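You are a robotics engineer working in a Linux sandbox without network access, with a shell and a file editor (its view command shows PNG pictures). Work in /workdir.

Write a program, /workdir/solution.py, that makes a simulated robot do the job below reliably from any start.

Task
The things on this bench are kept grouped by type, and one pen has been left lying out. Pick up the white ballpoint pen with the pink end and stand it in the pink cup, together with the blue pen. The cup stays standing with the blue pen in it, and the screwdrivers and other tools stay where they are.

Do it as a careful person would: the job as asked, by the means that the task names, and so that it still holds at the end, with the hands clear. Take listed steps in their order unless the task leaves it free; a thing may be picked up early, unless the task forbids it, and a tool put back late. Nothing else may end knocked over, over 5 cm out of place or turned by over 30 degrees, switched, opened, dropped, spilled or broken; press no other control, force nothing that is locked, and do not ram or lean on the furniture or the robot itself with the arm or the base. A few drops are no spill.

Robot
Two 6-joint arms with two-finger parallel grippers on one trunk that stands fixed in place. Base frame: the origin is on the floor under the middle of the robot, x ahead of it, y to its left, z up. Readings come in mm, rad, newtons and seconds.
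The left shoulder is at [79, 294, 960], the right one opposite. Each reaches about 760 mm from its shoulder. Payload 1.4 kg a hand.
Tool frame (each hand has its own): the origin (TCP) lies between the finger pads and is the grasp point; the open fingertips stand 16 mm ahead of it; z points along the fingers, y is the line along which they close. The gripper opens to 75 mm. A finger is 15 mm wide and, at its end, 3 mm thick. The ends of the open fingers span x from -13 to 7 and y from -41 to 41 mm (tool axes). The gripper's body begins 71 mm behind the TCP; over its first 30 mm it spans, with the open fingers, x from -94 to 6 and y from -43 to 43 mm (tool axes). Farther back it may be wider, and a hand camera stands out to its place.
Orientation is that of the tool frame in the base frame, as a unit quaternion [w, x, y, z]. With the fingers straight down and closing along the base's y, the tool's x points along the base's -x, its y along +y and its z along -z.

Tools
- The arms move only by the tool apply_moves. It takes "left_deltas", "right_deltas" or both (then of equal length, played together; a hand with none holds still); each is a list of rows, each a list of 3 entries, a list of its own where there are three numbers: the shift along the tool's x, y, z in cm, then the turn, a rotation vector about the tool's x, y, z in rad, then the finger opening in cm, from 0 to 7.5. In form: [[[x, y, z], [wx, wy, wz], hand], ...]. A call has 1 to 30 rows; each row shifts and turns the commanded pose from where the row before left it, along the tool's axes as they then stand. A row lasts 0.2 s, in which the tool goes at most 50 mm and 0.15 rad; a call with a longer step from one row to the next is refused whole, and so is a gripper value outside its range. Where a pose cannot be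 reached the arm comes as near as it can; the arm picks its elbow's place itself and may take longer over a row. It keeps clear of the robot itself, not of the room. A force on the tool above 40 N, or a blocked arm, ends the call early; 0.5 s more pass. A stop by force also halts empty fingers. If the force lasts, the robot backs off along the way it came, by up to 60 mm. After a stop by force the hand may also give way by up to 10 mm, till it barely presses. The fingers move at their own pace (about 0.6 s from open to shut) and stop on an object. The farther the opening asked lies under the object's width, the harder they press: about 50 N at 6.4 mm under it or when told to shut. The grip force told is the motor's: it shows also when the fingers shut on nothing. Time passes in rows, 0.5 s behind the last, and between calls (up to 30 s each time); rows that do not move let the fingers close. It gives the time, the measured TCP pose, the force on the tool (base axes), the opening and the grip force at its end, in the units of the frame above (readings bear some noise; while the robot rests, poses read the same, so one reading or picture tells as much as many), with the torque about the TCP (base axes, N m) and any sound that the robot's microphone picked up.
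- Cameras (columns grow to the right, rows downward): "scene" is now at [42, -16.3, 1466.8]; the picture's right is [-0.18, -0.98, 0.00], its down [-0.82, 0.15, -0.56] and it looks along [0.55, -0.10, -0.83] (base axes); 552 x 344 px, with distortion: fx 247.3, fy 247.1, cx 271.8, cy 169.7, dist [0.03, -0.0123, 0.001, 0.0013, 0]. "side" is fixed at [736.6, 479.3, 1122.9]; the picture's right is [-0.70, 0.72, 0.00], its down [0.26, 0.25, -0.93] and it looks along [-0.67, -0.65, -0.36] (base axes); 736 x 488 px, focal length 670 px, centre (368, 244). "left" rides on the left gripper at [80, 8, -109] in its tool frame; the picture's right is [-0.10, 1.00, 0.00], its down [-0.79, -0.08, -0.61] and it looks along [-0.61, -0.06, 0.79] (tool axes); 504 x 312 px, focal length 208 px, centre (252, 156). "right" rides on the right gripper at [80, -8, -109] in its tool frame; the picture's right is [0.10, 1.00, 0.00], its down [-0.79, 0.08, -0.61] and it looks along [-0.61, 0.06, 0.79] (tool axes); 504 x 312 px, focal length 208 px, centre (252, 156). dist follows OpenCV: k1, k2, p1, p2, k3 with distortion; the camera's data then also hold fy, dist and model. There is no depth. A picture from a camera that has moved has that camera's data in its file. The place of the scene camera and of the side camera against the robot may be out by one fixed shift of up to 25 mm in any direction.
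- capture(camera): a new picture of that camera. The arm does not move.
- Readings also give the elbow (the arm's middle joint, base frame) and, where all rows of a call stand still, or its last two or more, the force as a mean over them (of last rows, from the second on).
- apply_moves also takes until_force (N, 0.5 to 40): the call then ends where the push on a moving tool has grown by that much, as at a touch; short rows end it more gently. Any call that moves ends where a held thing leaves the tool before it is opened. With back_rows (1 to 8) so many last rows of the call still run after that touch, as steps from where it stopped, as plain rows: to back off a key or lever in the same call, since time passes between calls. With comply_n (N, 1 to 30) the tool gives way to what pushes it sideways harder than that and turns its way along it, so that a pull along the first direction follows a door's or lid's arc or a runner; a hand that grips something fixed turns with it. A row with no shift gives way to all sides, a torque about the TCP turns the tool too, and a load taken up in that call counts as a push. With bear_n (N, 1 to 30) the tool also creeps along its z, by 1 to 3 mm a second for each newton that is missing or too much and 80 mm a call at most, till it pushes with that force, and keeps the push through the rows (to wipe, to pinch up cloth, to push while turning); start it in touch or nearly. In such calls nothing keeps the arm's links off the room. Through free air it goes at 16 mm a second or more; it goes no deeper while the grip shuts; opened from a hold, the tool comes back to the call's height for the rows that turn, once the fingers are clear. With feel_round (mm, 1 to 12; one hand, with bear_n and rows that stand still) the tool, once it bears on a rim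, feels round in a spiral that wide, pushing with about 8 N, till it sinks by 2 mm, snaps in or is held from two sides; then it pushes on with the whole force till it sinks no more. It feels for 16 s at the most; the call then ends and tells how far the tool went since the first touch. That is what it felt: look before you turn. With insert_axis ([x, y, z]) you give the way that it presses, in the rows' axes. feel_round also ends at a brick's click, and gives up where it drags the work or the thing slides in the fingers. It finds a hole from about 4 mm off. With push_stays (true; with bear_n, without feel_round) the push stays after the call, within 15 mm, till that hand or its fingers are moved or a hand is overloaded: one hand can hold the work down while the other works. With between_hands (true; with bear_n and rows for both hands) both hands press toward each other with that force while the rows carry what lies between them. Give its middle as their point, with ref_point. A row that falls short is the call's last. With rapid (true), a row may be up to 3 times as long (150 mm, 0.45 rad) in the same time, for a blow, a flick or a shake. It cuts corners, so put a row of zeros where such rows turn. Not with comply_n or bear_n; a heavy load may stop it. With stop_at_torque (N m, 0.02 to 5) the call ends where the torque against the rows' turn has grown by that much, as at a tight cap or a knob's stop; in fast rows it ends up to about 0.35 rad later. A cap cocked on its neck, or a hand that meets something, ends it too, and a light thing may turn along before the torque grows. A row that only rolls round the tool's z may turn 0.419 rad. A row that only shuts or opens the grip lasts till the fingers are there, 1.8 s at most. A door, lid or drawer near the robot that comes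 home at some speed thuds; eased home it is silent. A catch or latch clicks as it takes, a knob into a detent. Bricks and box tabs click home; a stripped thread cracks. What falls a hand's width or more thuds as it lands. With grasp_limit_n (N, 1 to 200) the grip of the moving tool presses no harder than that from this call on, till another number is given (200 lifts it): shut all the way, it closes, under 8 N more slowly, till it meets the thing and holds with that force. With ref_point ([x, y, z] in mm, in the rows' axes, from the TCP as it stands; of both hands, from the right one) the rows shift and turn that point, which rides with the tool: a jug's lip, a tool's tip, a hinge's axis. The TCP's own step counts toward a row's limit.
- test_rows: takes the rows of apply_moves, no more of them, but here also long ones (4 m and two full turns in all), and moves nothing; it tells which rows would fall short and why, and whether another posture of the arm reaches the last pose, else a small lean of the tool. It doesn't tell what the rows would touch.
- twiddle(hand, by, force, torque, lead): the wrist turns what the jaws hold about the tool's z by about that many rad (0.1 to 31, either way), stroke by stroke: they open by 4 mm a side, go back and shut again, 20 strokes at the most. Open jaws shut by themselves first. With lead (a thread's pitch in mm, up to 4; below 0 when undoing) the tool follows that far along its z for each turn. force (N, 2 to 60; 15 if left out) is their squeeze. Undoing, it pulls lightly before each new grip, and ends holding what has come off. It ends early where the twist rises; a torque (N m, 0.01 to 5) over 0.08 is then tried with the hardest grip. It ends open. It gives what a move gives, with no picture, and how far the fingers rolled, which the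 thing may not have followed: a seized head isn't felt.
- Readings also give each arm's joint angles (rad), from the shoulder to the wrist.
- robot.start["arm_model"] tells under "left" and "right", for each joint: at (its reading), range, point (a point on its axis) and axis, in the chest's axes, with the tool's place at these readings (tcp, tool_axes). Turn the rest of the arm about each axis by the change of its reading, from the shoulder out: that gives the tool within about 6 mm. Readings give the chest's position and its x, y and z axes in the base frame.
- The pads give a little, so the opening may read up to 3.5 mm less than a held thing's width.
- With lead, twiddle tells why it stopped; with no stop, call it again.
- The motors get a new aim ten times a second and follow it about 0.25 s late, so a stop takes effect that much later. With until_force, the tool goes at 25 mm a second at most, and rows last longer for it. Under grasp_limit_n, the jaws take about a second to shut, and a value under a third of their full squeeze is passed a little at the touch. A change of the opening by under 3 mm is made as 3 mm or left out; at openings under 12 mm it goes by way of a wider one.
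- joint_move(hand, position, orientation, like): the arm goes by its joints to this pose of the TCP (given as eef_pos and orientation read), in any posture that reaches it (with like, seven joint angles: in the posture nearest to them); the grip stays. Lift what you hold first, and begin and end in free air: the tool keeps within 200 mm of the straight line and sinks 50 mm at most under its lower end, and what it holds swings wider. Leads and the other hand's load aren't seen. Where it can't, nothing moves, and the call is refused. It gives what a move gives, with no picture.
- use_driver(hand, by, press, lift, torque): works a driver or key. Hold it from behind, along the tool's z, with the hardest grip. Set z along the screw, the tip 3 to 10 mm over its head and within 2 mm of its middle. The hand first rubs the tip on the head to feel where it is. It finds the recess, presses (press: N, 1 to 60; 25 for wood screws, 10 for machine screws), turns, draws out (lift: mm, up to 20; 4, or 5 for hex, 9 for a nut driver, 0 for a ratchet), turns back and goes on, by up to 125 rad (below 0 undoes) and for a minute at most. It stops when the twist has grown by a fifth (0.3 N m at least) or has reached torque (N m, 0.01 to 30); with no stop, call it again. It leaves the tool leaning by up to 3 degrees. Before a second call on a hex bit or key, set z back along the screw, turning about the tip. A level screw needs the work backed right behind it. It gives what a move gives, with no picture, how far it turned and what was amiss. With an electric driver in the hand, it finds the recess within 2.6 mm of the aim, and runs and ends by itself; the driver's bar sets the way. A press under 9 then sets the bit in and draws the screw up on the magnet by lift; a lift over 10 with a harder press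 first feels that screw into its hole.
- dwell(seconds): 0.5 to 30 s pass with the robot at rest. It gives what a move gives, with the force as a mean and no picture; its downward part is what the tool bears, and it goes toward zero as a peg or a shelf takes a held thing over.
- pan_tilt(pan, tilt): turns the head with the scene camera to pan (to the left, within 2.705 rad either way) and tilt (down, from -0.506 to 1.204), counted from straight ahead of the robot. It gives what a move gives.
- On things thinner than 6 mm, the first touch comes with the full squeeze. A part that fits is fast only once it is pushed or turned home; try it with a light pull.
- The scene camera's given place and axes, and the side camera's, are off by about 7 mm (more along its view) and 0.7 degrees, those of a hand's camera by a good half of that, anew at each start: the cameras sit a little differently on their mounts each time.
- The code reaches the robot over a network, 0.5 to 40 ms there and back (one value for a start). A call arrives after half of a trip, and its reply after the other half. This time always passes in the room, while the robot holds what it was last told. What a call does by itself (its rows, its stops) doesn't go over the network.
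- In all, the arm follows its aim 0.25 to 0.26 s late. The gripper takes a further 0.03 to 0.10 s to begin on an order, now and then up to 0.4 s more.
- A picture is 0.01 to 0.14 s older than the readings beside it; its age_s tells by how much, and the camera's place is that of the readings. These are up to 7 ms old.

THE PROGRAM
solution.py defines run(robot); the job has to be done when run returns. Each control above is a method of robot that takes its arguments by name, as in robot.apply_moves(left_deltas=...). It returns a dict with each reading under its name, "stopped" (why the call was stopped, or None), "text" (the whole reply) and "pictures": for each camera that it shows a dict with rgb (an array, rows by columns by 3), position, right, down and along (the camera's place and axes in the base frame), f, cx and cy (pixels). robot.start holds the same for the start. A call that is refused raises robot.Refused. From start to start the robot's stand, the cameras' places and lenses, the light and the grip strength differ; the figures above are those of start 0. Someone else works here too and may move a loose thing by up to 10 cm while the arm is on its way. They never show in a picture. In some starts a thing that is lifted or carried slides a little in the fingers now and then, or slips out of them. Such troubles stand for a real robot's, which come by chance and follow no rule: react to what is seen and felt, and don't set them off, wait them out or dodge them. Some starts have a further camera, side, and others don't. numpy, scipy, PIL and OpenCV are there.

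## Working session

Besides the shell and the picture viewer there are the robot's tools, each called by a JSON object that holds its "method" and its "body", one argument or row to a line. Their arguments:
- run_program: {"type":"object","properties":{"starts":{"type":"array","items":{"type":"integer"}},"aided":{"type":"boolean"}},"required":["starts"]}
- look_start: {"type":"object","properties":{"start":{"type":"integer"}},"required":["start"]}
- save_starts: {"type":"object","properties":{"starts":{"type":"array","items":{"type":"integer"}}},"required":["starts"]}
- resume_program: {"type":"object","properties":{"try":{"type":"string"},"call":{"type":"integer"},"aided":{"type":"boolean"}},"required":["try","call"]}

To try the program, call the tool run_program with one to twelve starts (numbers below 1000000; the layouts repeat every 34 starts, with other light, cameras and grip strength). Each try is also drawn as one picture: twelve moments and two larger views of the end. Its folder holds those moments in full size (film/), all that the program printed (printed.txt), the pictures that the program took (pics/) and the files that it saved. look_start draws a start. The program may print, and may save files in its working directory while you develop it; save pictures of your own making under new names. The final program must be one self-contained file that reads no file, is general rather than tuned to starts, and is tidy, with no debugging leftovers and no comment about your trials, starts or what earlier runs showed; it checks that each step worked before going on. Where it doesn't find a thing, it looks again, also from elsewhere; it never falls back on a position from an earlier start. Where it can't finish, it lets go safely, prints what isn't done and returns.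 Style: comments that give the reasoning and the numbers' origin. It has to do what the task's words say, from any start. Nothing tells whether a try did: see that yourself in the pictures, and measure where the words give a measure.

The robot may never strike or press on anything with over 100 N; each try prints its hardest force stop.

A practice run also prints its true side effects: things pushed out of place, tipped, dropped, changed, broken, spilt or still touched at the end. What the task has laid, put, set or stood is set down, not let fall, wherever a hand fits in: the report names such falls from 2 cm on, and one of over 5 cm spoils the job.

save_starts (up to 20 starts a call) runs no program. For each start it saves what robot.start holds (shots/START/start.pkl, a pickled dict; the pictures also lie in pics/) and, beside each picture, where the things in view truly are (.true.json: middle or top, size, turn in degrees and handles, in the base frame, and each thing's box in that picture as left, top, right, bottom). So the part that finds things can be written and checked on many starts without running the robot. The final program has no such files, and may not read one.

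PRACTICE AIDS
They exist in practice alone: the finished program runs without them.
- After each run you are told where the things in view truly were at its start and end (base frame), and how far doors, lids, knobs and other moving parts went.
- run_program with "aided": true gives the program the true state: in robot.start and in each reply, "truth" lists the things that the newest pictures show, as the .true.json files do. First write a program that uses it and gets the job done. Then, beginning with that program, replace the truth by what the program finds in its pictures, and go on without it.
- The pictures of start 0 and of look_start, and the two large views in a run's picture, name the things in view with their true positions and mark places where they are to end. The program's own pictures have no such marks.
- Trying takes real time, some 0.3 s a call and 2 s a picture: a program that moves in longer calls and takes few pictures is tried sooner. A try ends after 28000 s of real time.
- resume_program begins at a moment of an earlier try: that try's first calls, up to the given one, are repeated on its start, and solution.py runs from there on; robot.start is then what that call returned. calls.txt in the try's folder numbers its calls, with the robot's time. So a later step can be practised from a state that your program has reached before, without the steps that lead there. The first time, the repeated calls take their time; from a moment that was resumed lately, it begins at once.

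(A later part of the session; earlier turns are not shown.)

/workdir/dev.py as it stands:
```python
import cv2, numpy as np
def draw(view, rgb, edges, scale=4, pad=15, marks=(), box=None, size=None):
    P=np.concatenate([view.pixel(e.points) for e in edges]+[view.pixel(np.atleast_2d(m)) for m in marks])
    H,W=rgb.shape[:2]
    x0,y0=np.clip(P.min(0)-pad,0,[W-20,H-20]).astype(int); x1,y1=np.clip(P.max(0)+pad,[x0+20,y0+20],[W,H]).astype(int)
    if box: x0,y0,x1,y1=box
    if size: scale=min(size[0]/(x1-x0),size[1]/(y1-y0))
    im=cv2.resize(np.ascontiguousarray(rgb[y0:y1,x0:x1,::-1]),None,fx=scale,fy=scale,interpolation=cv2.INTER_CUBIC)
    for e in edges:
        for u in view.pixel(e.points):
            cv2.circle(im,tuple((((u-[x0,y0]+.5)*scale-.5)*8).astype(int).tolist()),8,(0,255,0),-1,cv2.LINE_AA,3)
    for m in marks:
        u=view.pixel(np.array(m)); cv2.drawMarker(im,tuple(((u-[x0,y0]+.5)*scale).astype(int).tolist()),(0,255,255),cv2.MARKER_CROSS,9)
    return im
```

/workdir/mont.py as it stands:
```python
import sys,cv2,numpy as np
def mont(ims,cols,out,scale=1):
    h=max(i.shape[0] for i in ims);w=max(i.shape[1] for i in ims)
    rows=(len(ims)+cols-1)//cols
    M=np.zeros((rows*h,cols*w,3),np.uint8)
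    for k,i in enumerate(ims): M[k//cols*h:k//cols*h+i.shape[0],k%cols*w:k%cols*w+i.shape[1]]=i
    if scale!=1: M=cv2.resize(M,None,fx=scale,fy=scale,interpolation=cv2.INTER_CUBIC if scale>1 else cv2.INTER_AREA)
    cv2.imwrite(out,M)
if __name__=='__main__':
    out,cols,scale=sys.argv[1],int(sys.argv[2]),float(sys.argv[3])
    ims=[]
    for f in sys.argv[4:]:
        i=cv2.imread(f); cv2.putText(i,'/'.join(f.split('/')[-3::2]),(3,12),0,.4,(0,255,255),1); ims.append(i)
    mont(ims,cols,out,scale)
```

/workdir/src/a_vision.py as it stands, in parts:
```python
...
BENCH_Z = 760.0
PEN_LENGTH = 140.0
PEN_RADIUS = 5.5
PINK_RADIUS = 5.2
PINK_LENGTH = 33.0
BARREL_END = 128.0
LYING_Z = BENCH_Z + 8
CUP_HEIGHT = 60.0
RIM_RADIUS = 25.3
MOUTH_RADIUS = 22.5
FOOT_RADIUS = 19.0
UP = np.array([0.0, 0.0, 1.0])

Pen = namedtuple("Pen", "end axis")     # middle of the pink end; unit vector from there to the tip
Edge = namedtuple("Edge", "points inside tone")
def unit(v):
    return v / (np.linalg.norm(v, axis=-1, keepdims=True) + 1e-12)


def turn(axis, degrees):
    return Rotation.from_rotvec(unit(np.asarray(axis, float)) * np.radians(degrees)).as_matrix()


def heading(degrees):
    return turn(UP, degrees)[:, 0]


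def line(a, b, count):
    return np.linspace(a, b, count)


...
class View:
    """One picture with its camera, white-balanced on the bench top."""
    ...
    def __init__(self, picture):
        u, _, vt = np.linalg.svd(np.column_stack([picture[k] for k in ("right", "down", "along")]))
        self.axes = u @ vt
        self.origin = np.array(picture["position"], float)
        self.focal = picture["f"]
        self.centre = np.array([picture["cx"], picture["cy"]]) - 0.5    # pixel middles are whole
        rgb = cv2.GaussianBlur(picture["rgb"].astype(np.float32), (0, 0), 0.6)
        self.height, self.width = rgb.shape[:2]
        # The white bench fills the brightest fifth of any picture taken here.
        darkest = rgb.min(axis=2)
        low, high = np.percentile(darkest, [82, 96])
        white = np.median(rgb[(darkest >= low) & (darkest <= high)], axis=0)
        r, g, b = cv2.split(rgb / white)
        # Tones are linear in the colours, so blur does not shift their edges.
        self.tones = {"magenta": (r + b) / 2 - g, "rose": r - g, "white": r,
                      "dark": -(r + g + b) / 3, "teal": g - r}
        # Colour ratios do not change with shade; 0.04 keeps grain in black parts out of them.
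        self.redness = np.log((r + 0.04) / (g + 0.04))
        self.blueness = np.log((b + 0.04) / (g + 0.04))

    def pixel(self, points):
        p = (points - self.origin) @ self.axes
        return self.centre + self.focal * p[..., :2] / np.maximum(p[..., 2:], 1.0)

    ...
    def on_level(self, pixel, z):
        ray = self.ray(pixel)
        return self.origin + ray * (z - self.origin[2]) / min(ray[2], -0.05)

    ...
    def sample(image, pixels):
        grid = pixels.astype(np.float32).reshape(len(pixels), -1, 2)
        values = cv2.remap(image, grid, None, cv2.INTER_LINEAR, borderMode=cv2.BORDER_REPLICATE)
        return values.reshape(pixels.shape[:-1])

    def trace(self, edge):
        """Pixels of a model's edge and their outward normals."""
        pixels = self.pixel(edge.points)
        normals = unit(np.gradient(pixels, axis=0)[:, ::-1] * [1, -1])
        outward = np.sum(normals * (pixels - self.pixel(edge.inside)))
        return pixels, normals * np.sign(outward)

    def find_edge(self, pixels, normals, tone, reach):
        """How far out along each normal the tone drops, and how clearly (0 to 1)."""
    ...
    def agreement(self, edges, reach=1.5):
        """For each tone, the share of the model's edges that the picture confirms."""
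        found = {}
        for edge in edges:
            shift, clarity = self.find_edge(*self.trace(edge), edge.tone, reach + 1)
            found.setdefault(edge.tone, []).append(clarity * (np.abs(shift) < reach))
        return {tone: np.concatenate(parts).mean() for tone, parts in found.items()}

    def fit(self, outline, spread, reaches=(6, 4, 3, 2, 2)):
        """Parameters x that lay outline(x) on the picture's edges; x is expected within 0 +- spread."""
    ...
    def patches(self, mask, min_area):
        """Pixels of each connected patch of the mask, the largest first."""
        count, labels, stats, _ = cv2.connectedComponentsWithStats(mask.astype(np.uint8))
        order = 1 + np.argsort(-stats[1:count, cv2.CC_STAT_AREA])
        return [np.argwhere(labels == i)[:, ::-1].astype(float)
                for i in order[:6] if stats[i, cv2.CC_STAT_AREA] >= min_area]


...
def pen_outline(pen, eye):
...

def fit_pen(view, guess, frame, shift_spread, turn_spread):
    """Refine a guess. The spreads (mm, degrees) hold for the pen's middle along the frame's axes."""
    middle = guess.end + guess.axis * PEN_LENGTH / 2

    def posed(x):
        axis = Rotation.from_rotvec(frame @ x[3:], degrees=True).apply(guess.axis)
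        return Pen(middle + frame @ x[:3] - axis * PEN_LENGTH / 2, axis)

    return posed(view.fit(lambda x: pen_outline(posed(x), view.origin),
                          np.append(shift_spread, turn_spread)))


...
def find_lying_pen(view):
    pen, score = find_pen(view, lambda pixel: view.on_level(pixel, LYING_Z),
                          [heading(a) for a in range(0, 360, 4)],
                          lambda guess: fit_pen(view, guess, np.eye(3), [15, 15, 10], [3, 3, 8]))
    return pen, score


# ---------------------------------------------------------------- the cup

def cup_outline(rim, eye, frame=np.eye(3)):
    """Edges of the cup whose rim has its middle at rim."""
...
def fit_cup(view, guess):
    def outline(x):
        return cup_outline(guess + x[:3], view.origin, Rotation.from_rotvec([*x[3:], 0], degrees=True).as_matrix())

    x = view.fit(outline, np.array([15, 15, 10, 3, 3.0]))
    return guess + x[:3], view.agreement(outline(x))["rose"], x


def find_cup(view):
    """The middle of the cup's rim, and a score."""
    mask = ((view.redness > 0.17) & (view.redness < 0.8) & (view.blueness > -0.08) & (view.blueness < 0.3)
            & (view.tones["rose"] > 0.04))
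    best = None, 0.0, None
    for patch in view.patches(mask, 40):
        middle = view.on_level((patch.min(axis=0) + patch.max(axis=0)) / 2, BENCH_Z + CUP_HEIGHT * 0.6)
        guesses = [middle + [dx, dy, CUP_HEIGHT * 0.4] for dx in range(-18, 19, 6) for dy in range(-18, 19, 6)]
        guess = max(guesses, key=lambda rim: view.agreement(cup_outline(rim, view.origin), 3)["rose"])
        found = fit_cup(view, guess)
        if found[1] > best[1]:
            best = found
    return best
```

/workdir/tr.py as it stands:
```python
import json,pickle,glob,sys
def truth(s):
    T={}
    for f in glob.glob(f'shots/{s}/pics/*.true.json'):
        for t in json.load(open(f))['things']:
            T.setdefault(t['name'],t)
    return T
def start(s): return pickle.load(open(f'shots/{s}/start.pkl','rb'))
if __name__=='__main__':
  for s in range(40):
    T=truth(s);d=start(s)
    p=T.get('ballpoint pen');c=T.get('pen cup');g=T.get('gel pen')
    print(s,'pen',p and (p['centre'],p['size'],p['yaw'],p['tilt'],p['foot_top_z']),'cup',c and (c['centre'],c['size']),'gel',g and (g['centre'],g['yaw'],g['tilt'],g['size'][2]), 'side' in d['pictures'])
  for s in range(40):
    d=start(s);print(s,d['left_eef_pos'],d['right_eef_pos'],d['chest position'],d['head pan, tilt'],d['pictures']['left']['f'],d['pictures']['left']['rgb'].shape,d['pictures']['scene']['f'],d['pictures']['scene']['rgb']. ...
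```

View /workdir/v/a.png

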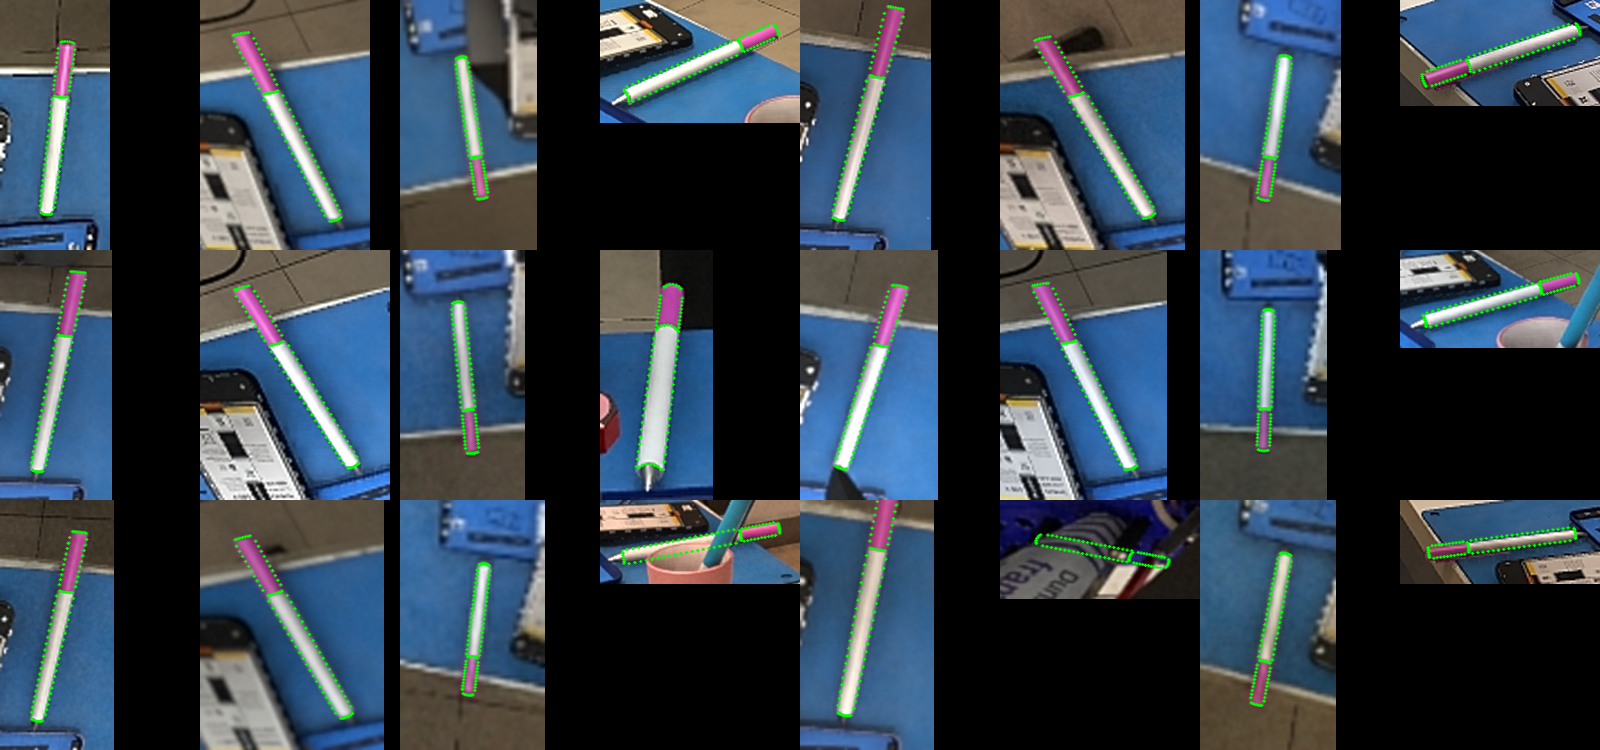

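View /workdir/v/b.png

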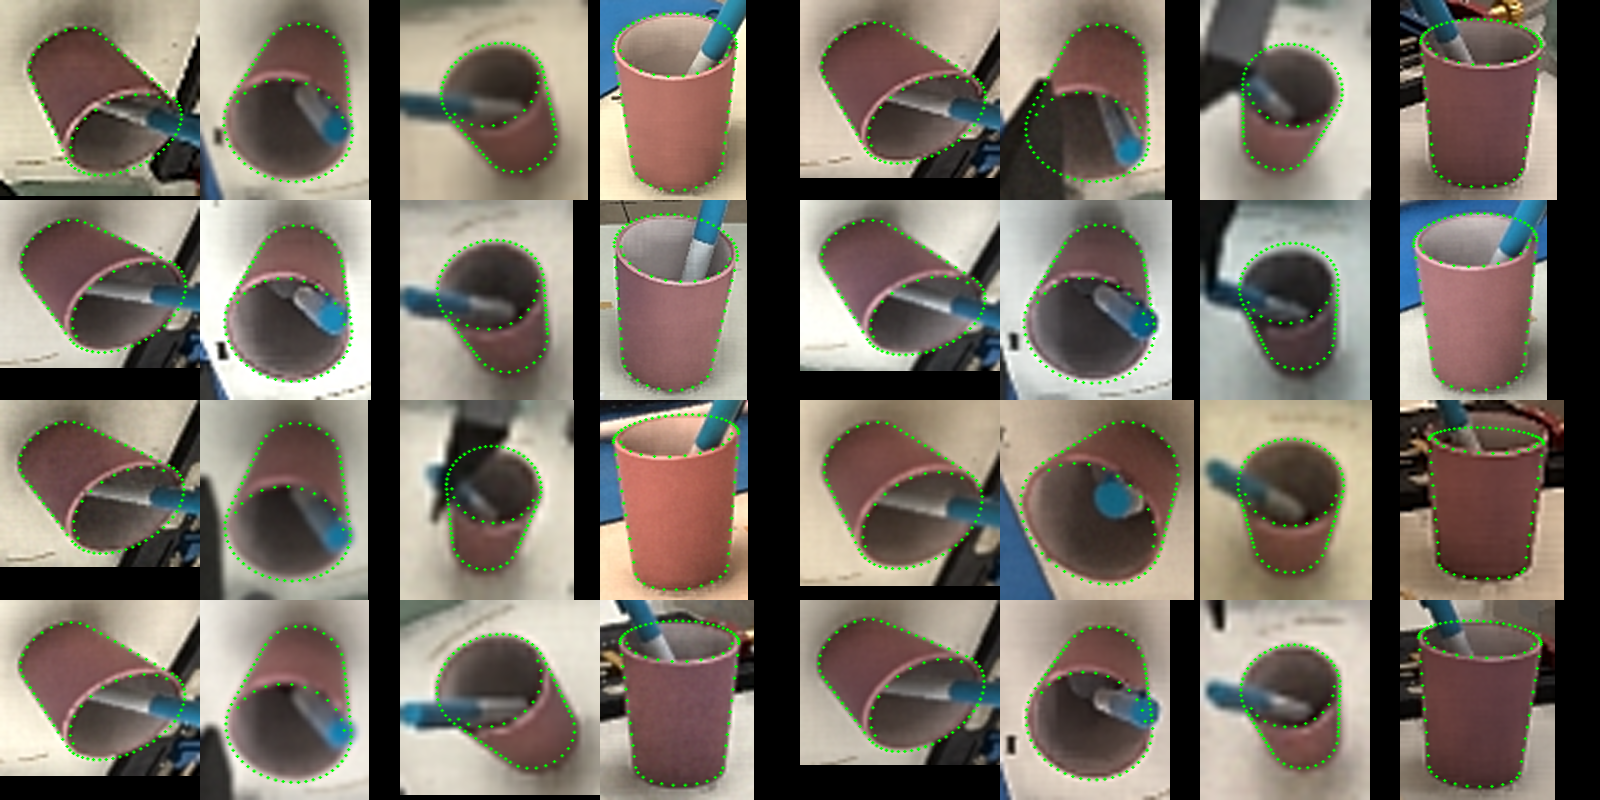

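```bash
cd /workdir; cat > t7.py <<'E'
import sys,time; sys.path.insert(0,'src')
import a_vision as V
from a_vision import *
from tr import *
import copy
names=['PINK_LENGTH','BARREL_END','PEN_RADIUS','PINK_RADIUS','RIM_RADIUS','MOUTH_RADIUS','FOOT_RADIUS']
def setd(d):
    for n,x in zip(names,d): setattr(V,n,x)
def model(s,eye,d):
    pc=PC[s]; pen=Pen(pc-[70,0,0]+[d[7],0,0],np.array([1.,0,0]))
    return pen_outline(pen,eye)+cup_outline(pc+[59,157,51.5+d[8]],eye)
PC={s:np.array(truth(s)['ballpoint pen']['centre'])+[0,0,.5] for s in range(40)}
d=np.array([getattr(V,n) for n in names]+[0,0])
from scipy.optimize import least_squares
for cams in (['side'],['right','left']):
  items=[]
  for s in range(40):
    for k in cams:
        v=View(start(s)['pictures'][k]); pen,sc=find_lying_pen(v); rim,cs,_=find_cup(v)
        if sc<.7 or cs<.8 or np.linalg.norm(pen.end+70*pen.axis-PC[s])>60: continue
        E=pen_outline(pen,v.origin)+cup_outline(rim,v.origin)
        uv=np.concatenate([v.pixel(e.points) for e in E]); o,A=v.origin.copy(),v.axes.copy()
        def place(x,v=v,o=o,A=A): v.origin=o+x[:3]; v.axes=Rotation.from_rotvec(x[3:]/300).as_matrix()@A
        def res(x):
            place(x); return np.r_[(np.concatenate([v.pixel(e.points) for e in model(s,v.origin,d)])-uv).ravel(),x/30]
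        x=least_squares(res,np.zeros(6)).x; place(x); items.append([s,v,place,x])
  for it in range(8):
    H=np.eye(9)*1e-2;g=np.zeros(9);keep=[];rs=[]
    for s,v,place,x in items:
        def px(x,d):
            setd(d);place(x);return np.concatenate([v.pixel(e.points) for e in model(s,v.origin,d)])
        p0=px(x,d);E=model(s,v.origin,d);tr_=[v.trace(e) for e in E];f=[v.find_edge(*t,e.tone,4 if it<2 else 2) for t,e in zip(tr_,E)]
        n=np.concatenate([t[1] for t in tr_]);sh=np.concatenate([a for a,b in f]);w=np.concatenate([b for a,b in f])
        w=w/(1+(sh/(2 if it<3 else .6))**2)
        Jx=np.array([((px(x+.01*e,d)-p0)*n).sum(1)/.01 for e in np.eye(6)]).T
        Jd=np.array([((px(x,d+.01*e)-p0)*n).sum(1)/.01 for e in np.eye(9)]).T
        Hx=np.linalg.inv(Jx.T@(w[:,None]*Jx)+np.eye(6)/400);B=Jx.T@(w[:,None]*Jd);gx=Jx.T@(w*sh)-x/400
        H+=Jd.T@(w[:,None]*Jd)-B.T@Hx@B;g+=Jd.T@(w*sh)-B.T@Hx@gx;keep.append((Hx,B,gx));rs.append(np.median(abs(sh)))
    dd=np.linalg.solve(H,g);d=d+dd
    for i,(Hx,B,gx) in zip(items,keep): i[3]=i[3]+Hx@(gx-B@dd)
  print(cams,len(items),dict(zip(names+['end','rimz'],d.round(2).tolist())),np.median(rs)); setd(d)
E
python3 t7.py
cat > t8.py <<'E'
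import sys,time; sys.path.insert(0,'src')
from a_vision import *
from tr import *
from mont import mont
from dev import draw
# outer edge: (z, y beyond inner face) at x=5 ; inner edge: (z,x)
ZO=np.array([15,5,-5,-15,-25,-35,-45.]);ZI=np.array([15,5,-5,-15,-25.])
d=np.r_[[3,5,7,10,14,19,25],[-7,-11,-16,-24,-33],16.]
def model(p,R,op,d,x):
    E=[]
    for sy in(-1,1):
        z=np.linspace(14,-44,24); P=np.c_[np.full(24,5),sy*(op/2+np.interp(-z,-ZO,d[:7])),z]
        ins=np.array([0,sy*(op/2+3),-20])
        T=lambda Q:p+(Q-x)@R.T
        E.append(Edge(T(P),T(ins),'dark'))
        z=np.linspace(15,-24,20); P=np.c_[np.interp(-z,-ZI,d[7:12]),np.full(20,sy*op/2),z]
        E.append(Edge(T(P),T(ins),'dark'))
        E.append(Edge(T(np.array([[4,sy*(op/2+a),d[12]] for a in(.6,1.2,1.8)])),T(ins),'dark'))
    return E
items=[]
for s in range(40):
    r=start(s)
    for k in('left','right'):
        q=r[k+'_orientation'];R=Rotation.from_quat([*q[1:],q[0]]).as_matrix();p=np.array(r[k+'_eef_pos'])
        items.append([View(r['pictures'][k]),p,R,np.zeros(3),r['pictures'][k]['rgb']])
for it in range(10):
    H=np.diag([1.]*7+[50]*5+[1]);g=np.zeros(13);keep=[];rs=[]
    for v,p,R,x,_ in items:
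        px=lambda x,d:np.concatenate([v.pixel(e.points) for e in model(p,R,75,d,x)])
        p0=px(x,d);E=model(p,R,75,d,x);tr_=[v.trace(e) for e in E];f=[v.find_edge(*t,e.tone,9 if it<3 else 3) for t,e in zip(tr_,E)]
        n=np.concatenate([t[1] for t in tr_]);sh=np.concatenate([a for a,b in f]);w=np.concatenate([b for a,b in f])
        w=w/(1+(sh/(4 if it<4 else .7))**2)
        Jx=np.array([((px(x+.01*e,d)-p0)*n).sum(1)/.01 for e in np.eye(3)]).T
        Jd=np.array([((px(x,d+.01*e)-p0)*n).sum(1)/.01 for e in np.eye(13)]).T
        Hx=np.linalg.inv(Jx.T@(w[:,None]*Jx)+np.eye(3)/9);B=Jx.T@(w[:,None]*Jd);gx=Jx.T@(w*sh)-x/9
        H+=Jd.T@(w[:,None]*Jd)-B.T@Hx@B;g+=Jd.T@(w*sh)-B.T@Hx@gx;keep.append((Hx,B,gx));rs.append(np.median(abs(sh)))
    dd=np.linalg.solve(H,g);d=d+dd
    for i,(Hx,B,gx) in zip(items,keep): i[3]=i[3]+Hx@(gx-B@dd)
X=np.array([i[3] for i in items]);print(d.round(1),np.median(rs),X[::2].mean(0),X[1::2].mean(0),X.std(0),abs(X).max(0))
mont([draw(v,rgb,model(p,R,75,d,x),size=(560,300)) for v,p,R,x,rgb in items[16:25]],3,'v/a.png')
E
python3 t8.py
```

```text
['side'] 25 {'PINK_LENGTH': 33.79, 'BARREL_END': 126.45, 'PEN_RADIUS': 4.19, 'PINK_RADIUS': 4.62, 'RIM_RADIUS': 25.54, 'MOUTH_RADIUS': 22.98, 'FOOT_RADIUS': 20.02, 'end': 2.45, 'rimz': -0.47} 0.24787913957868804
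['right', 'left'] 57 {'PINK_LENGTH': 33.76, 'BARREL_END': 127.49, 'PEN_RADIUS': 4.69, 'PINK_RADIUS': 5.13, 'RIM_RADIUS': 25.95, 'MOUTH_RADIUS': 22.39, 'FOOT_RADIUS': 19.85, 'end': -0.33, 'rimz': -0.83} 0.13445728090456674
[  2.2   4.3   6.    8.1  12.5  16.6  20.8  -3.  -13.  -21.2 -27.3 -33.6
  15.1] 0.2584572429815706 [-0.95244909  0.0632579  -1.41774717] [-0.13601193  0.00653112 -2.97461597] [3.26769815 2.07727639 3.8941443 ] [ 8.50729848  5.40003907 14.41113001]
```

View /workdir/v/a.png

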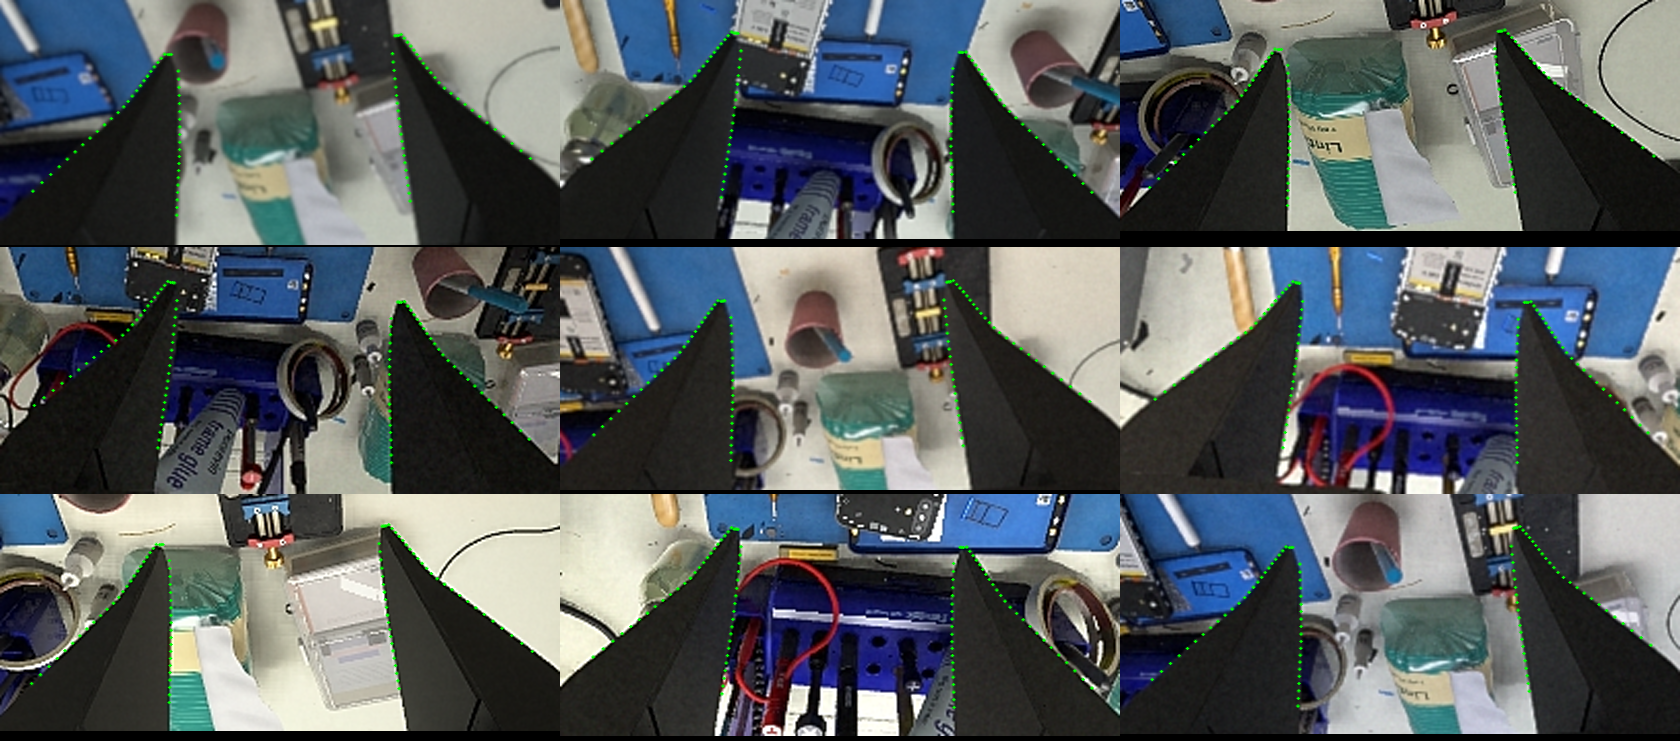

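```bash
cd /workdir; python3 - <<'E'
s=open('src/a_vision.py').read()
for a,b in [('PEN_RADIUS = 5.5','PEN_RADIUS = 4.6'),('PINK_RADIUS = 5.2','PINK_RADIUS = 4.9'),('PINK_LENGTH = 33.0','PINK_LENGTH = 33.8'),('BARREL_END = 128.0','BARREL_END = 127.0'),('RIM_RADIUS = 25.3','RIM_RADIUS = 25.8'),('MOUTH_RADIUS = 22.5','MOUTH_RADIUS = 22.6'),('FOOT_RADIUS = 19.0','FOOT_RADIUS = 19.9')]:
    assert a in s; s=s.replace(a,b)
s=s[:s.index('def fit_pen')]+'''def fit_pen(view, guess, frame, shift_spread, turn_spread, pivot=PEN_LENGTH / 2):
    """Refine a guess. The spreads (mm, degrees) hold along the frame's axes, pivot mm from the pink end."""
    anchor = guess.end + guess.axis * pivot

    def posed(x):
        axis = Rotation.from_rotvec(frame @ x[3:], degrees=True).apply(guess.axis)
        return Pen(anchor + frame @ x[:3] - axis * pivot, axis)

    return posed(view.fit(lambda x: pen_outline(posed(x), view.origin),
                          np.append(shift_spread, turn_spread)))


def pen_score(view, pen, reach=1.5):
    """0 to 1: the outline is there, and what it holds is pink at one end and white along the rest."""
    found = view.agreement(pen_outline(pen, view.origin), reach)
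    cap = view.pixel(pen.end + np.linspace(3, PINK_LENGTH - 6, 8)[:, None] * pen.axis)
    barrel = view.pixel(pen.end + np.linspace(PINK_LENGTH + 5, BARREL_END - 5, 20)[:, None] * pen.axis)
    pink = view.sample(view.pink, cap)
    white = (view.sample(view.tones["white"], barrel) > 0.2) & (np.abs(view.sample(view.redness, barrel)) < 0.25)
    return found["magenta"] * (0.3 + 0.7 * found["white"]) * min(1, pink.mean() / 0.8) * min(1, white.mean() / 0.7)


def find_pen(view, place, axes, refine):
    """The best pen whose pink part is at place(pixel) of a pink patch, and its score."""
    best, best_score = None, 0.0
    for patch in view.patches(view.pink > 0, 8):
        middle = place(patch.mean(axis=0))
        guesses = [Pen(middle - axis * PINK_LENGTH / 2, axis) for axis in axes]
        guesses.sort(key=lambda pen: -pen_score(view, pen, reach=3))
        for guess in guesses[:3]:
            pen = refine(guess)
            score = pen_score(view, pen)
            if score > best_score:
                best, best_score = pen, score
    return best, best_score


def find_lying_pen(view):
    pen, score = find_pen(view, lambda pixel: view.on_level(pixel, LYING_Z),
                          [heading(a) for a in range(0, 360, 4)],
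                          lambda guess: fit_pen(view, guess, np.eye(3), [15, 15, 10], [3, 3, 8]))
    return pen if score > 0.45 else None


def find_offered_pen(view, expected, frame):
    """The pen in the other hand, which the readings put at expected; frame is the looking hand's."""
    distance = np.linalg.norm(expected.end + expected.axis * PINK_LENGTH / 2 - view.origin)
    axes = [turn(frame[:, 0], a) @ expected.axis for a in range(-39, 40, 3)]
    pen, score = find_pen(view, lambda pixel: view.origin + view.ray(pixel) * distance, axes,
                          lambda guess: fit_pen(view, guess, frame, [12, 12, 12], [8, 5, 5], PINK_LENGTH / 2))
    return pen if score > 0.3 else None


def find_held_pen(view, position, frame):
    """The pen that the looking hand holds lengthwise: it lies in the plane between the pads."""
    def place(pixel):
        ray = view.ray(pixel)
        point = view.origin + ray * ((position - view.origin) @ frame[:, 0] + GRIP_X) / (ray @ frame[:, 0])
        return point - frame[:, 1] * ((point - position) @ frame[:, 1])

    axes = [turn(frame[:, 1], a) @ frame[:, 2] for a in range(-24, 25, 2)]
    pen, score = find_pen(view, place, axes,
                          lambda guess: fit_pen(view, guess, frame, [4, 1.5, 8], [2, 6, 2], PINK_LENGTH / 2))
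    return pen if score > 0.25 else None


'''+s[s.index('# ---------------------------------------------------------------- the cup'):]
s=s.replace('''        self.blueness = np.log((b + 0.04) / (g + 0.04))
''','''        self.blueness = np.log((b + 0.04) / (g + 0.04))
        # The pen's end has about as much blue as red; red wire on a blue ground is darker in green.
        self.pink = ((self.redness > 0.3) & (self.blueness > 0.22) & (np.abs(self.redness - self.blueness) < 0.45)
                     & (self.tones["magenta"] > 0.06) & (g > 0.07)).astype(np.float32)
''')
s=s.replace('UP = np.array','GRIP_X = -3.0\nUP = np.array')
s=s.replace('''    return guess + x[:3], view.agreement(outline(x))["rose"], x
''','''    return guess + x[:3], view.agreement(outline(x))["rose"]
''')
s=s[:s.index('def find_cup')]+'''def find_cup(view):
    """The middle of the cup's rim, or None."""
    mask = ((view.redness > 0.17) & (view.redness < 0.8) & (view.blueness > -0.08) & (view.blueness < 0.3)
            & (view.tones["rose"] > 0.04))
    best, best_score = None, 0.5
    for patch in view.patches(mask, 40):
        middle = view.on_level((patch.min(axis=0) + patch.max(axis=0)) / 2, BENCH_Z + CUP_HEIGHT * 0.6)
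        guesses = [middle + [dx, dy, CUP_HEIGHT * 0.4] for dx in range(-18, 19, 6) for dy in range(-18, 19, 6)]
        rim, score = fit_cup(view, max(guesses, key=lambda rim: view.agreement(cup_outline(rim, view.origin), 3)["rose"]))
        if score > best_score:
            best, best_score = rim, score
    return best


def find_blue_pen(view, rim):
    """The level direction in which the blue pen leans out of the cup, or None."""
    teal = ((view.redness < -0.5) & (view.blueness > 0.03) & (view.blueness < 0.45)).astype(np.float32)
    best, best_score = None, 0.3
    for bearing in range(0, 360, 6):
        lean = heading(bearing)
        # It rests on the rim and leans by up to 27 degrees; its cap reaches 50 mm beyond the rim.
        for tilt in (15, 21, 27):
            axis = UP * np.cos(np.radians(tilt)) + lean * np.sin(np.radians(tilt))
            cap = rim + lean * (MOUTH_RADIUS - 6) + np.linspace(0, 46, 12)[:, None] * axis
            side = unit(np.cross(axis, cap[6] - view.origin))
            on, left, right = (view.sample(teal, view.pixel(cap + side * s)).mean() for s in (0, -9, 9))
            score = on - (left + right) / 2
            if score > best_score:
                best, best_score = lean, score
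    return best


# ---------------------------------------------------------------- the fingers

def finger_outline(position, frame, opening):
    """Both fingers as their own camera sees them; the profiles (tool axes) are measured from its pictures."""
    back = np.arange(-15, 46, 10)       # distance behind the TCP
    thickness = [2.2, 4.3, 6.0, 8.1, 12.5, 16.6, 20.8]
    far_edge = [-3.0, -13.0, -21.2, -27.3, -33.6]
    outer, inner = np.linspace(-14, 44, 24), np.linspace(-15, 24, 20)
    edges = []
    for sign in (-1, 1):
        curves = [np.column_stack([np.full(24, 5), opening / 2 + np.interp(outer, back, thickness), -outer]),
                  np.column_stack([np.interp(inner, back[:5], far_edge), np.full(20, opening / 2), -inner]),
                  line([4, opening / 2 + 0.6, 15.1], [4, opening / 2 + 1.8, 15.1], 3)]
        inside = position + frame @ [0, sign * (opening / 2 + 3), -20]
        edges += [Edge(position + (curve * [1, sign, 1]) @ frame.T, inside, "dark") for curve in curves]
    return edges


def find_mount_error(view, position, frame, opening):
    """How far the camera sits from its stated place (tool axes), told by where it sees the fingers."""
    def outline(x):
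        return finger_outline(position - frame @ x, frame, opening)

    x = view.fit(outline, np.array([4, 3, 5.0]), reaches=(10, 9, 7, 4, 3, 2))
    return x if view.agreement(outline(x))["dark"] > 0.5 else None
'''
open('src/a_vision.py','w').write(s)
E
cat > src/b_job.py <<'E'


# ---------------------------------------------------------------- the hands

class Setback(Exception):
    """A step did not work; the job is taken up again from a fresh look."""


def pointing_down(yaw):
    """Tool frame with the fingers down and the camera looking toward the bearing yaw."""
    return turn(UP, yaw) @ np.diag([-1.0, 1.0, -1.0])


class Hand:
    def __init__(self, robot, side):
        self.robot, self.side = robot, side
        self.sign = 1 if side == "left" else -1
        self.read(robot.start)
        self.aim_opening = self.opening
        self.mount_error = None
        self.holding = False

    def read(self, reply):
        w, x, y, z = reply[f"{self.side}_orientation"]
        self.frame = Rotation.from_quat([x, y, z, w]).as_matrix()
        self.position = np.array(reply[f"{self.side}_eef_pos"], float)
        self.opening = reply[f"{self.side}_opening"]

    def rows(self, position, frame, step):
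        shift = position - self.position
        spin = Rotation.from_matrix(self.frame.T @ frame).as_rotvec()
        count = int(np.clip(np.ceil(max(np.linalg.norm(shift) / step, np.linalg.norm(spin) / 0.12)), 1, 30))
        return [[((self.frame @ Rotation.from_rotvec(spin * i / count).as_matrix()).T @ shift / count / 10).tolist(),
                 (spin / count).tolist(), self.aim_opening / 10] for i in range(count)]

    def play(self, rows, **options):
        reply = self.robot.apply_moves(**{f"{self.side}_deltas": rows}, **options)
        self.read(reply)
        return reply["stopped"]

    def reaches(self, position, frame):
        reply = self.robot.test_rows(**{f"{self.side}_deltas": self.rows(position, frame, 25)})
        return "fall short" not in reply["text"]

    def move(self, position, frame=None, step=20, within=6.0):
        frame = self.frame if frame is None else frame
        for _ in range(4):
            stopped = self.play(self.rows(position, frame, step))
            if self.holding and not self.grips_pen():
                self.holding = False
                raise Setback("the pen slipped out of the fingers")
            if stopped:
                raise Setback(f"the {self.side} arm was stopped: {stopped}")
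            if np.linalg.norm(position - self.position) < within:
                return
        if np.linalg.norm(position - self.position) > 12:
            raise Setback(f"the {self.side} arm did not get to its aim")

    def set_opening(self, opening, **options):
        self.aim_opening = opening
        self.play([[[0, 0, 0], [0, 0, 0], opening / 10]] * 2, **options)

    def grips_pen(self):
        return 5 < self.opening < 15

    def grip(self):
        self.set_opening(0, grasp_limit_n=25)
        self.holding = self.grips_pen()
        if not self.holding:
            raise Setback(f"the {self.side} fingers shut to {self.opening} mm, not on the pen")

    def release(self, opening=36):
        self.holding = False
        self.set_opening(opening)

    def look(self, picture=None):
        view = View(picture or self.robot.capture(camera=self.side)["pictures"][self.side])
        if self.mount_error is None and not self.holding:
            self.mount_error = find_mount_error(view, self.position, self.frame, self.opening)
        if self.mount_error is not None:
            view.origin += self.frame @ self.mount_error
        return view

    def park(self):
        self.move(np.array([self.position[0], self.position[1], max(self.position[2], 900)]), within=15)
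        self.move(np.array([290, self.sign * 260, 1000.0]), pointing_down(0), step=30, within=15)


# ---------------------------------------------------------------- the job

PICK_AT = 75.0
TAKE_DEPTH = 12.0


def bearing_of(v):
    return np.degrees(np.arctan2(v[1], v[0]))


class Job:
    def __init__(self, robot):
        self.robot = robot
        self.left, self.right = Hand(robot, "left"), Hand(robot, "right")
        self.views = [hand.look(robot.start["pictures"][hand.side]) for hand in (self.right, self.left)]
        self.views.append(View(robot.start["pictures"]["scene"]))

    def search(self, find):
        for view in self.views:
            found = find(view)
            if found is not None:
                return found
        raise Setback("not found")

    def pick(self, hand, pen):
        hand.aim_opening = 34
        for height, back in ((110, 45), (60, 35), (35, 30)):
            level = unit(pen.axis * [1, 1, 0])
            hand.move(pen.end + pen.axis * PICK_AT - level * back + UP * height, pointing_down(bearing_of(level)))
            pen = find_lying_pen(hand.look())
            if pen is None:
                raise Setback("the pen is not where it was")
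        frame = pointing_down(bearing_of(pen.axis))
        spot = pen.end + pen.axis * PICK_AT + frame[:, 0] * 1
        hand.move(spot + UP * 22, frame, within=3)
        for _ in range(8):
            hand.play(hand.rows(hand.position - UP * 3, hand.frame, 3))
        hand.grip()
        hand.move(hand.position + UP * 40, step=10)
        return spot

    def hand_over(self, giver, taker, spot):
        place = np.array([np.clip(spot[0], 295, 350), np.clip(spot[1], -70, 70), 890])
        frame = turn(UP, giver.sign * 70) @ turn([0, 1, 0], 35) @ pointing_down(0)
        giver.move(place, frame)
        pen = Pen(giver.position + giver.frame @ [PICK_AT, 0, 11], -giver.frame[:, 0])
        x = giver.frame[:, 1] * -np.sign(giver.frame[0, 1])
        taker.aim_opening = 40
        for gap in (90, 45, 12, 0):
            frame = np.column_stack([unit(x - pen.axis * (x @ pen.axis)), np.zeros(3), pen.axis])
            frame[:, 1] = np.cross(frame[:, 2], frame[:, 0])
            taker.move(pen.end + frame @ [-GRIP_X, 0, TAKE_DEPTH - gap], frame, within=6 if gap > 20 else 2.5)
            pen = find_offered_pen(taker.look(), pen, taker.frame)
            if pen is None:
                raise Setback("the offered pen was not seen")
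        taker.grip()
        giver.release()
        giver.move(giver.position - giver.frame[:, 2] * 50)
        giver.park()

    def insert(self, hand, rim):
        held = find_held_pen(hand.look(), hand.position, hand.frame)
        if held is None:
            raise Setback("the held pen was not seen")
        tip = hand.frame.T @ (held.end + held.axis * PEN_LENGTH - hand.position)
        axis = hand.frame.T @ held.axis
        frame = pointing_down(0) @ Rotation.align_vectors([[0, 0, 1]], [axis])[0].as_matrix()
        hand.move(rim + [-45, -20, 60] - frame @ tip, frame)
        view = hand.look()
        rim = find_cup(view)
        lean = find_blue_pen(view, rim)
        side = np.cross(UP, lean)
        side *= -np.sign(side[0])
        for height in (30, 10, -15, -40):
            hand.move(rim + side * 11 + UP * height - frame @ tip, frame, step=8, within=2.5)
            view = hand.look()
            held = find_held_pen(view, hand.position, hand.frame)
            if held is not None and height > 0:
                tip = hand.frame.T @ (held.end + held.axis * PEN_LENGTH - hand.position)
            seen = find_cup(view)
            rim = rim if seen is None else seen
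        for _ in range(7):
            hand.play(hand.rows(hand.position - UP * 3, hand.frame, 3))
        hand.look()
        hand.release()
        hand.look()
        hand.move(hand.position + UP * 60, step=10)
        hand.look()

    def attempt(self):
        pen = self.search(find_lying_pen)
        rim = self.search(find_cup)
        giver, taker = self.right, self.left
        taker.park()
        spot = self.pick(giver, pen)
        self.hand_over(giver, taker, spot)
        self.insert(taker, rim)


def run(robot):
    try:
        Job(robot).attempt()
    except Setback as setback:
        print("Setback:", setback)
E
cat > src/z_dev.py <<'E'


# ======== development hooks (not part of the final program)
import pickle, traceback
_LOG=[]; _CUR={}
def _fmt(a): return np.round(np.array(a,float),1).tolist()
class _Spy:
    def __init__(s,robot): s._r=robot; s.start=robot.start; s.Refused=robot.Refused; s.n=0
    def __getattr__(s,name):
        f=getattr(s._r,name)
        def g(**k):
            r=f(**k); s.n+=1
            tr={t['name']:t for t in r.get('truth',[])}
            ts=' '.join(f"{a}={tr[n]['centre']}/{tr[n]['yaw']}/{tr[n]['tilt']}" for a,n in(('PEN','ballpoint pen'),('CUP','pen cup'),('GEL','gel pen')) if n in tr)
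            if name=='apply_moves':
                h='left' if 'left_deltas' in k else 'right'
                extra=[l for l in r['text'].split('\n') if not l.startswith(('left_','right_','chest','head','time','left joints','right joints','truth'))]
                print(f"  #{s.n} t{r['time']} {h[0]} n{len(k[h+'_deltas'])} {r[h+'_eef_pos']} F{r[h+'_ft_force']} op{r[h+'_opening']}",r['stopped'] or '',*extra)
                _CUR['r']={a:b for a,b in r.items() if a not in('pictures',)}
            elif name=='capture':
                print(f"  #{s.n} CAP{len(_LOG)} {k['camera']} {ts}")
                _LOG.append(dict(cam=k['camera'],pic=r['pictures'][k['camera']],r=_CUR.get('r'),truth=tr,finds=[],n=s.n))
            elif name=='test_rows': print(f"  #{s.n} test",r['text'][:110])
            return r
        return g
def _wrap(name):
    f=globals()[name]
    def g(view,*a,**k):
        o=f(view,*a,**k); d='None'
        if isinstance(o,Pen):
            d=f"end {_fmt(o.end)} axis {np.round(o.axis,3).tolist()} score {pen_score(view,o):.2f}"
            if name=='find_held_pen': d+=f" inhand {_fmt(a[1].T@(o.end-a[0]))} tip {_fmt(a[1].T@(o.end+140*o.axis-a[0]))} tipw {_fmt(o.end+140*o.axis)}"
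        elif o is not None: d=str(np.round(o,2).tolist()) if isinstance(o,np.ndarray) else str(o)
        print('   >',name,d)
        if _LOG: _LOG[-1]['finds'].append((name,tuple(o) if isinstance(o,tuple) else o,view.origin.copy(),[tuple(x) if isinstance(x,tuple) else x for x in a]))
        return o
    globals()[name]=g
for _n in [n for n in list(globals()) if n.startswith('find_') and n!='find_pen']: _wrap(_n)
_run=run
def run(robot):
    try: _run(_Spy(robot))
    finally: pickle.dump(_LOG,open('log.pkl','wb'))
E
cat > mk.sh <<'E'
cat src/a_vision.py src/b_job.py src/z_dev.py > solution.py; python3 -c "import solution"
E
sh mk.sh
cat > t6.py <<'E'
import sys,time; sys.path.insert(0,'src')
from a_vision import *
from tr import *
for s in range(0,40):
  T=truth(s); pc=np.array(T['ballpoint pen']['centre'])+[0,0,.5]; cc=pc+[59,157,51.5]; r=start(s); o=f'{s}'
  for k in('right','left','scene'):
    v=View(r['pictures'][k]); pen=find_lying_pen(v); rim=find_cup(v)
    o+=f' | {k} '+(f'p{np.linalg.norm(pen.end+70*pen.axis-pc):.0f}/{pen_score(v,pen):.2f}' if pen else 'p-')+(f' c{np.linalg.norm(rim-cc):.0f}' if rim is not None else ' c-')
    if rim is not None:
        l=find_blue_pen(v,rim); o+=' g-' if l is None else f' g{np.degrees(np.arctan2(l[1],l[0])):.0f}'
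    if k!='scene':
        q=r[k+'_orientation'];R=Rotation.from_quat([*q[1:],q[0]]).as_matrix();m=find_mount_error(v,np.array(r[k+'_eef_pos']),R,75); o+=' m-' if m is None else ''
  print(o)
E
python3 t6.py
```

```text
0 | right p24/1.00 c33 g132 | left p9/1.00 c6 g120 | scene p16/1.00 c19 g-
1 | right p11/1.00 c10 g120 | left p10/1.00 c12 g126 | scene p16/1.00 c15 g-
2 | right p10/1.00 c7 g132 | left p22/1.00 c7 g132 | scene p2/1.00 c5 g-
3 | right p37/1.00 c38 g126 | left p17/1.00 c11 g132 | scene p16/1.00 c17 g-
4 | right p17/1.00 c14 g132 | left p16/1.00 c6 g126 | scene p34/1.00 c33 g-
5 | right p19/0.56 c18 g120 | left p- c16 g126 | scene p11/1.00 c6 g-
6 | right p6/1.00 c5 g126 | left p16/1.00 c13 g126 | scene p17/1.00 c23 g126
7 | right p6/0.76 c9 g132 | left p8/1.00 c11 g126 m- | scene p9/1.00 c12 g-
8 | right p9/1.00 c15 g120 | left p18/1.00 c11 g126 | scene p4/1.00 c13 g126
9 | right p29/1.00 c33 g120 | left p- c16 g132 | scene p4/1.00 c5 g-
10 | right p13/1.00 c10 g132 | left p9/1.00 c9 g126 | scene p3/1.00 c-
11 | right p- c16 g132 | left p- c11 g126 | scene p22/1.00 c21 g-
12 | right p12/1.00 c16 g126 | left p21/1.00 c20 g120 | scene p15/1.00 c13 g-
13 | right p6/0.56 c6 g126 | left p7/1.00 c7 g126 | scene p12/1.00 c12 g132
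14 | right p10/1.00 c10 g120 | left p4/0.50 c4 g126 | scene p15/1.00 c16 g132
15 | right p16/1.00 c17 g126 | left p5/1.00 c14 g126 | scene p13/1.00 c15 g-
16 | right p12/1.00 c17 g126 | left p26/1.00 c17 g120 | scene p26/1.00 c22 g-
17 | right p13/1.00 c13 g126 | left p- c8 g120 | scene p14/1.00 c17 g-
18 | right p- c20 g126 | left p29/1.00 c15 g132 | scene p8/1.00 c13 g-
19 | right p17/1.00 c18 g126 | left p14/1.00 c9 g126 | scene p5/1.00 c5 g132
20 | right p- c18 g132 | left p17/1.00 c12 g132 | scene p14/1.00 c15 g-
21 | right p13/0.71 c9 g120 | left p12/1.00 c10 g126 | scene p23/1.00 c21 g-
22 | right p15/1.00 c24 g126 | left p5/1.00 c3 g114 | scene p23/1.00 c28 g-
23 | right p25/1.00 c26 g132 | left p32/1.00 c24 g- | scene p14/1.00 c17 g-
24 | right p13/0.56 c17 g126 | left p- c14 g138 | scene p18/1.00 c20 g-
25 | right p20/0.76 c23 g126 | left p12/1.00 c5 g126 | scene p9/1.00 c5 g-
26 | right p14/0.68 c14 g126 | left p15/1.00 c12 g126 | scene p12/1.00 c15 g132
27 | right p10/1.00 c8 g126 | left p30/0.53 c20 g138 | scene p19/1.00 c18 g132
28 | right p6/0.79 c5 g126 | left p31/0.74 c19 g120 | scene p14/1.00 c15 g-
29 | right p6/1.00 c17 g120 | left p21/0.79 c20 g126 | scene p16/1.00 c19 g-
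30 | right p4/0.79 c5 g126 | left p5/0.79 c4 g132 | scene p14/1.00 c21 g-
31 | right p28/1.00 c32 g120 | left p- c10 g120 | scene p8/1.00 c7 g-
32 | right p15/1.00 c17 g126 | left p21/0.79 c16 g132 | scene p11/1.00 c13 g132
33 | right p7/0.79 c9 g126 | left p6/1.00 c7 g126 | scene p8/1.00 c9 g126
34 | right p22/1.00 c23 g132 | left p7/1.00 c5 g120 | scene p7/1.00 c12 g-
35 | right p7/1.00 c9 g120 | left p3/1.00 c5 g120 | scene p16/1.00 c15 g-
36 | right p11/1.00 c9 g126 | left p12/1.00 c12 g132 | scene p6/1.00 c6 g-
37 | right p37/1.00 c42 g126 | left p12/1.00 c10 g126 | scene p22/1.00 c25 g-
38 | right p10/1.00 c10 g132 | left p10/1.00 c2 g126 | scene p9/1.00 c12 g-
39 | right p11/1.00 c13 g120 | left p11/1.00 c6 g120 | scene p14/1.00 c16 g-
```

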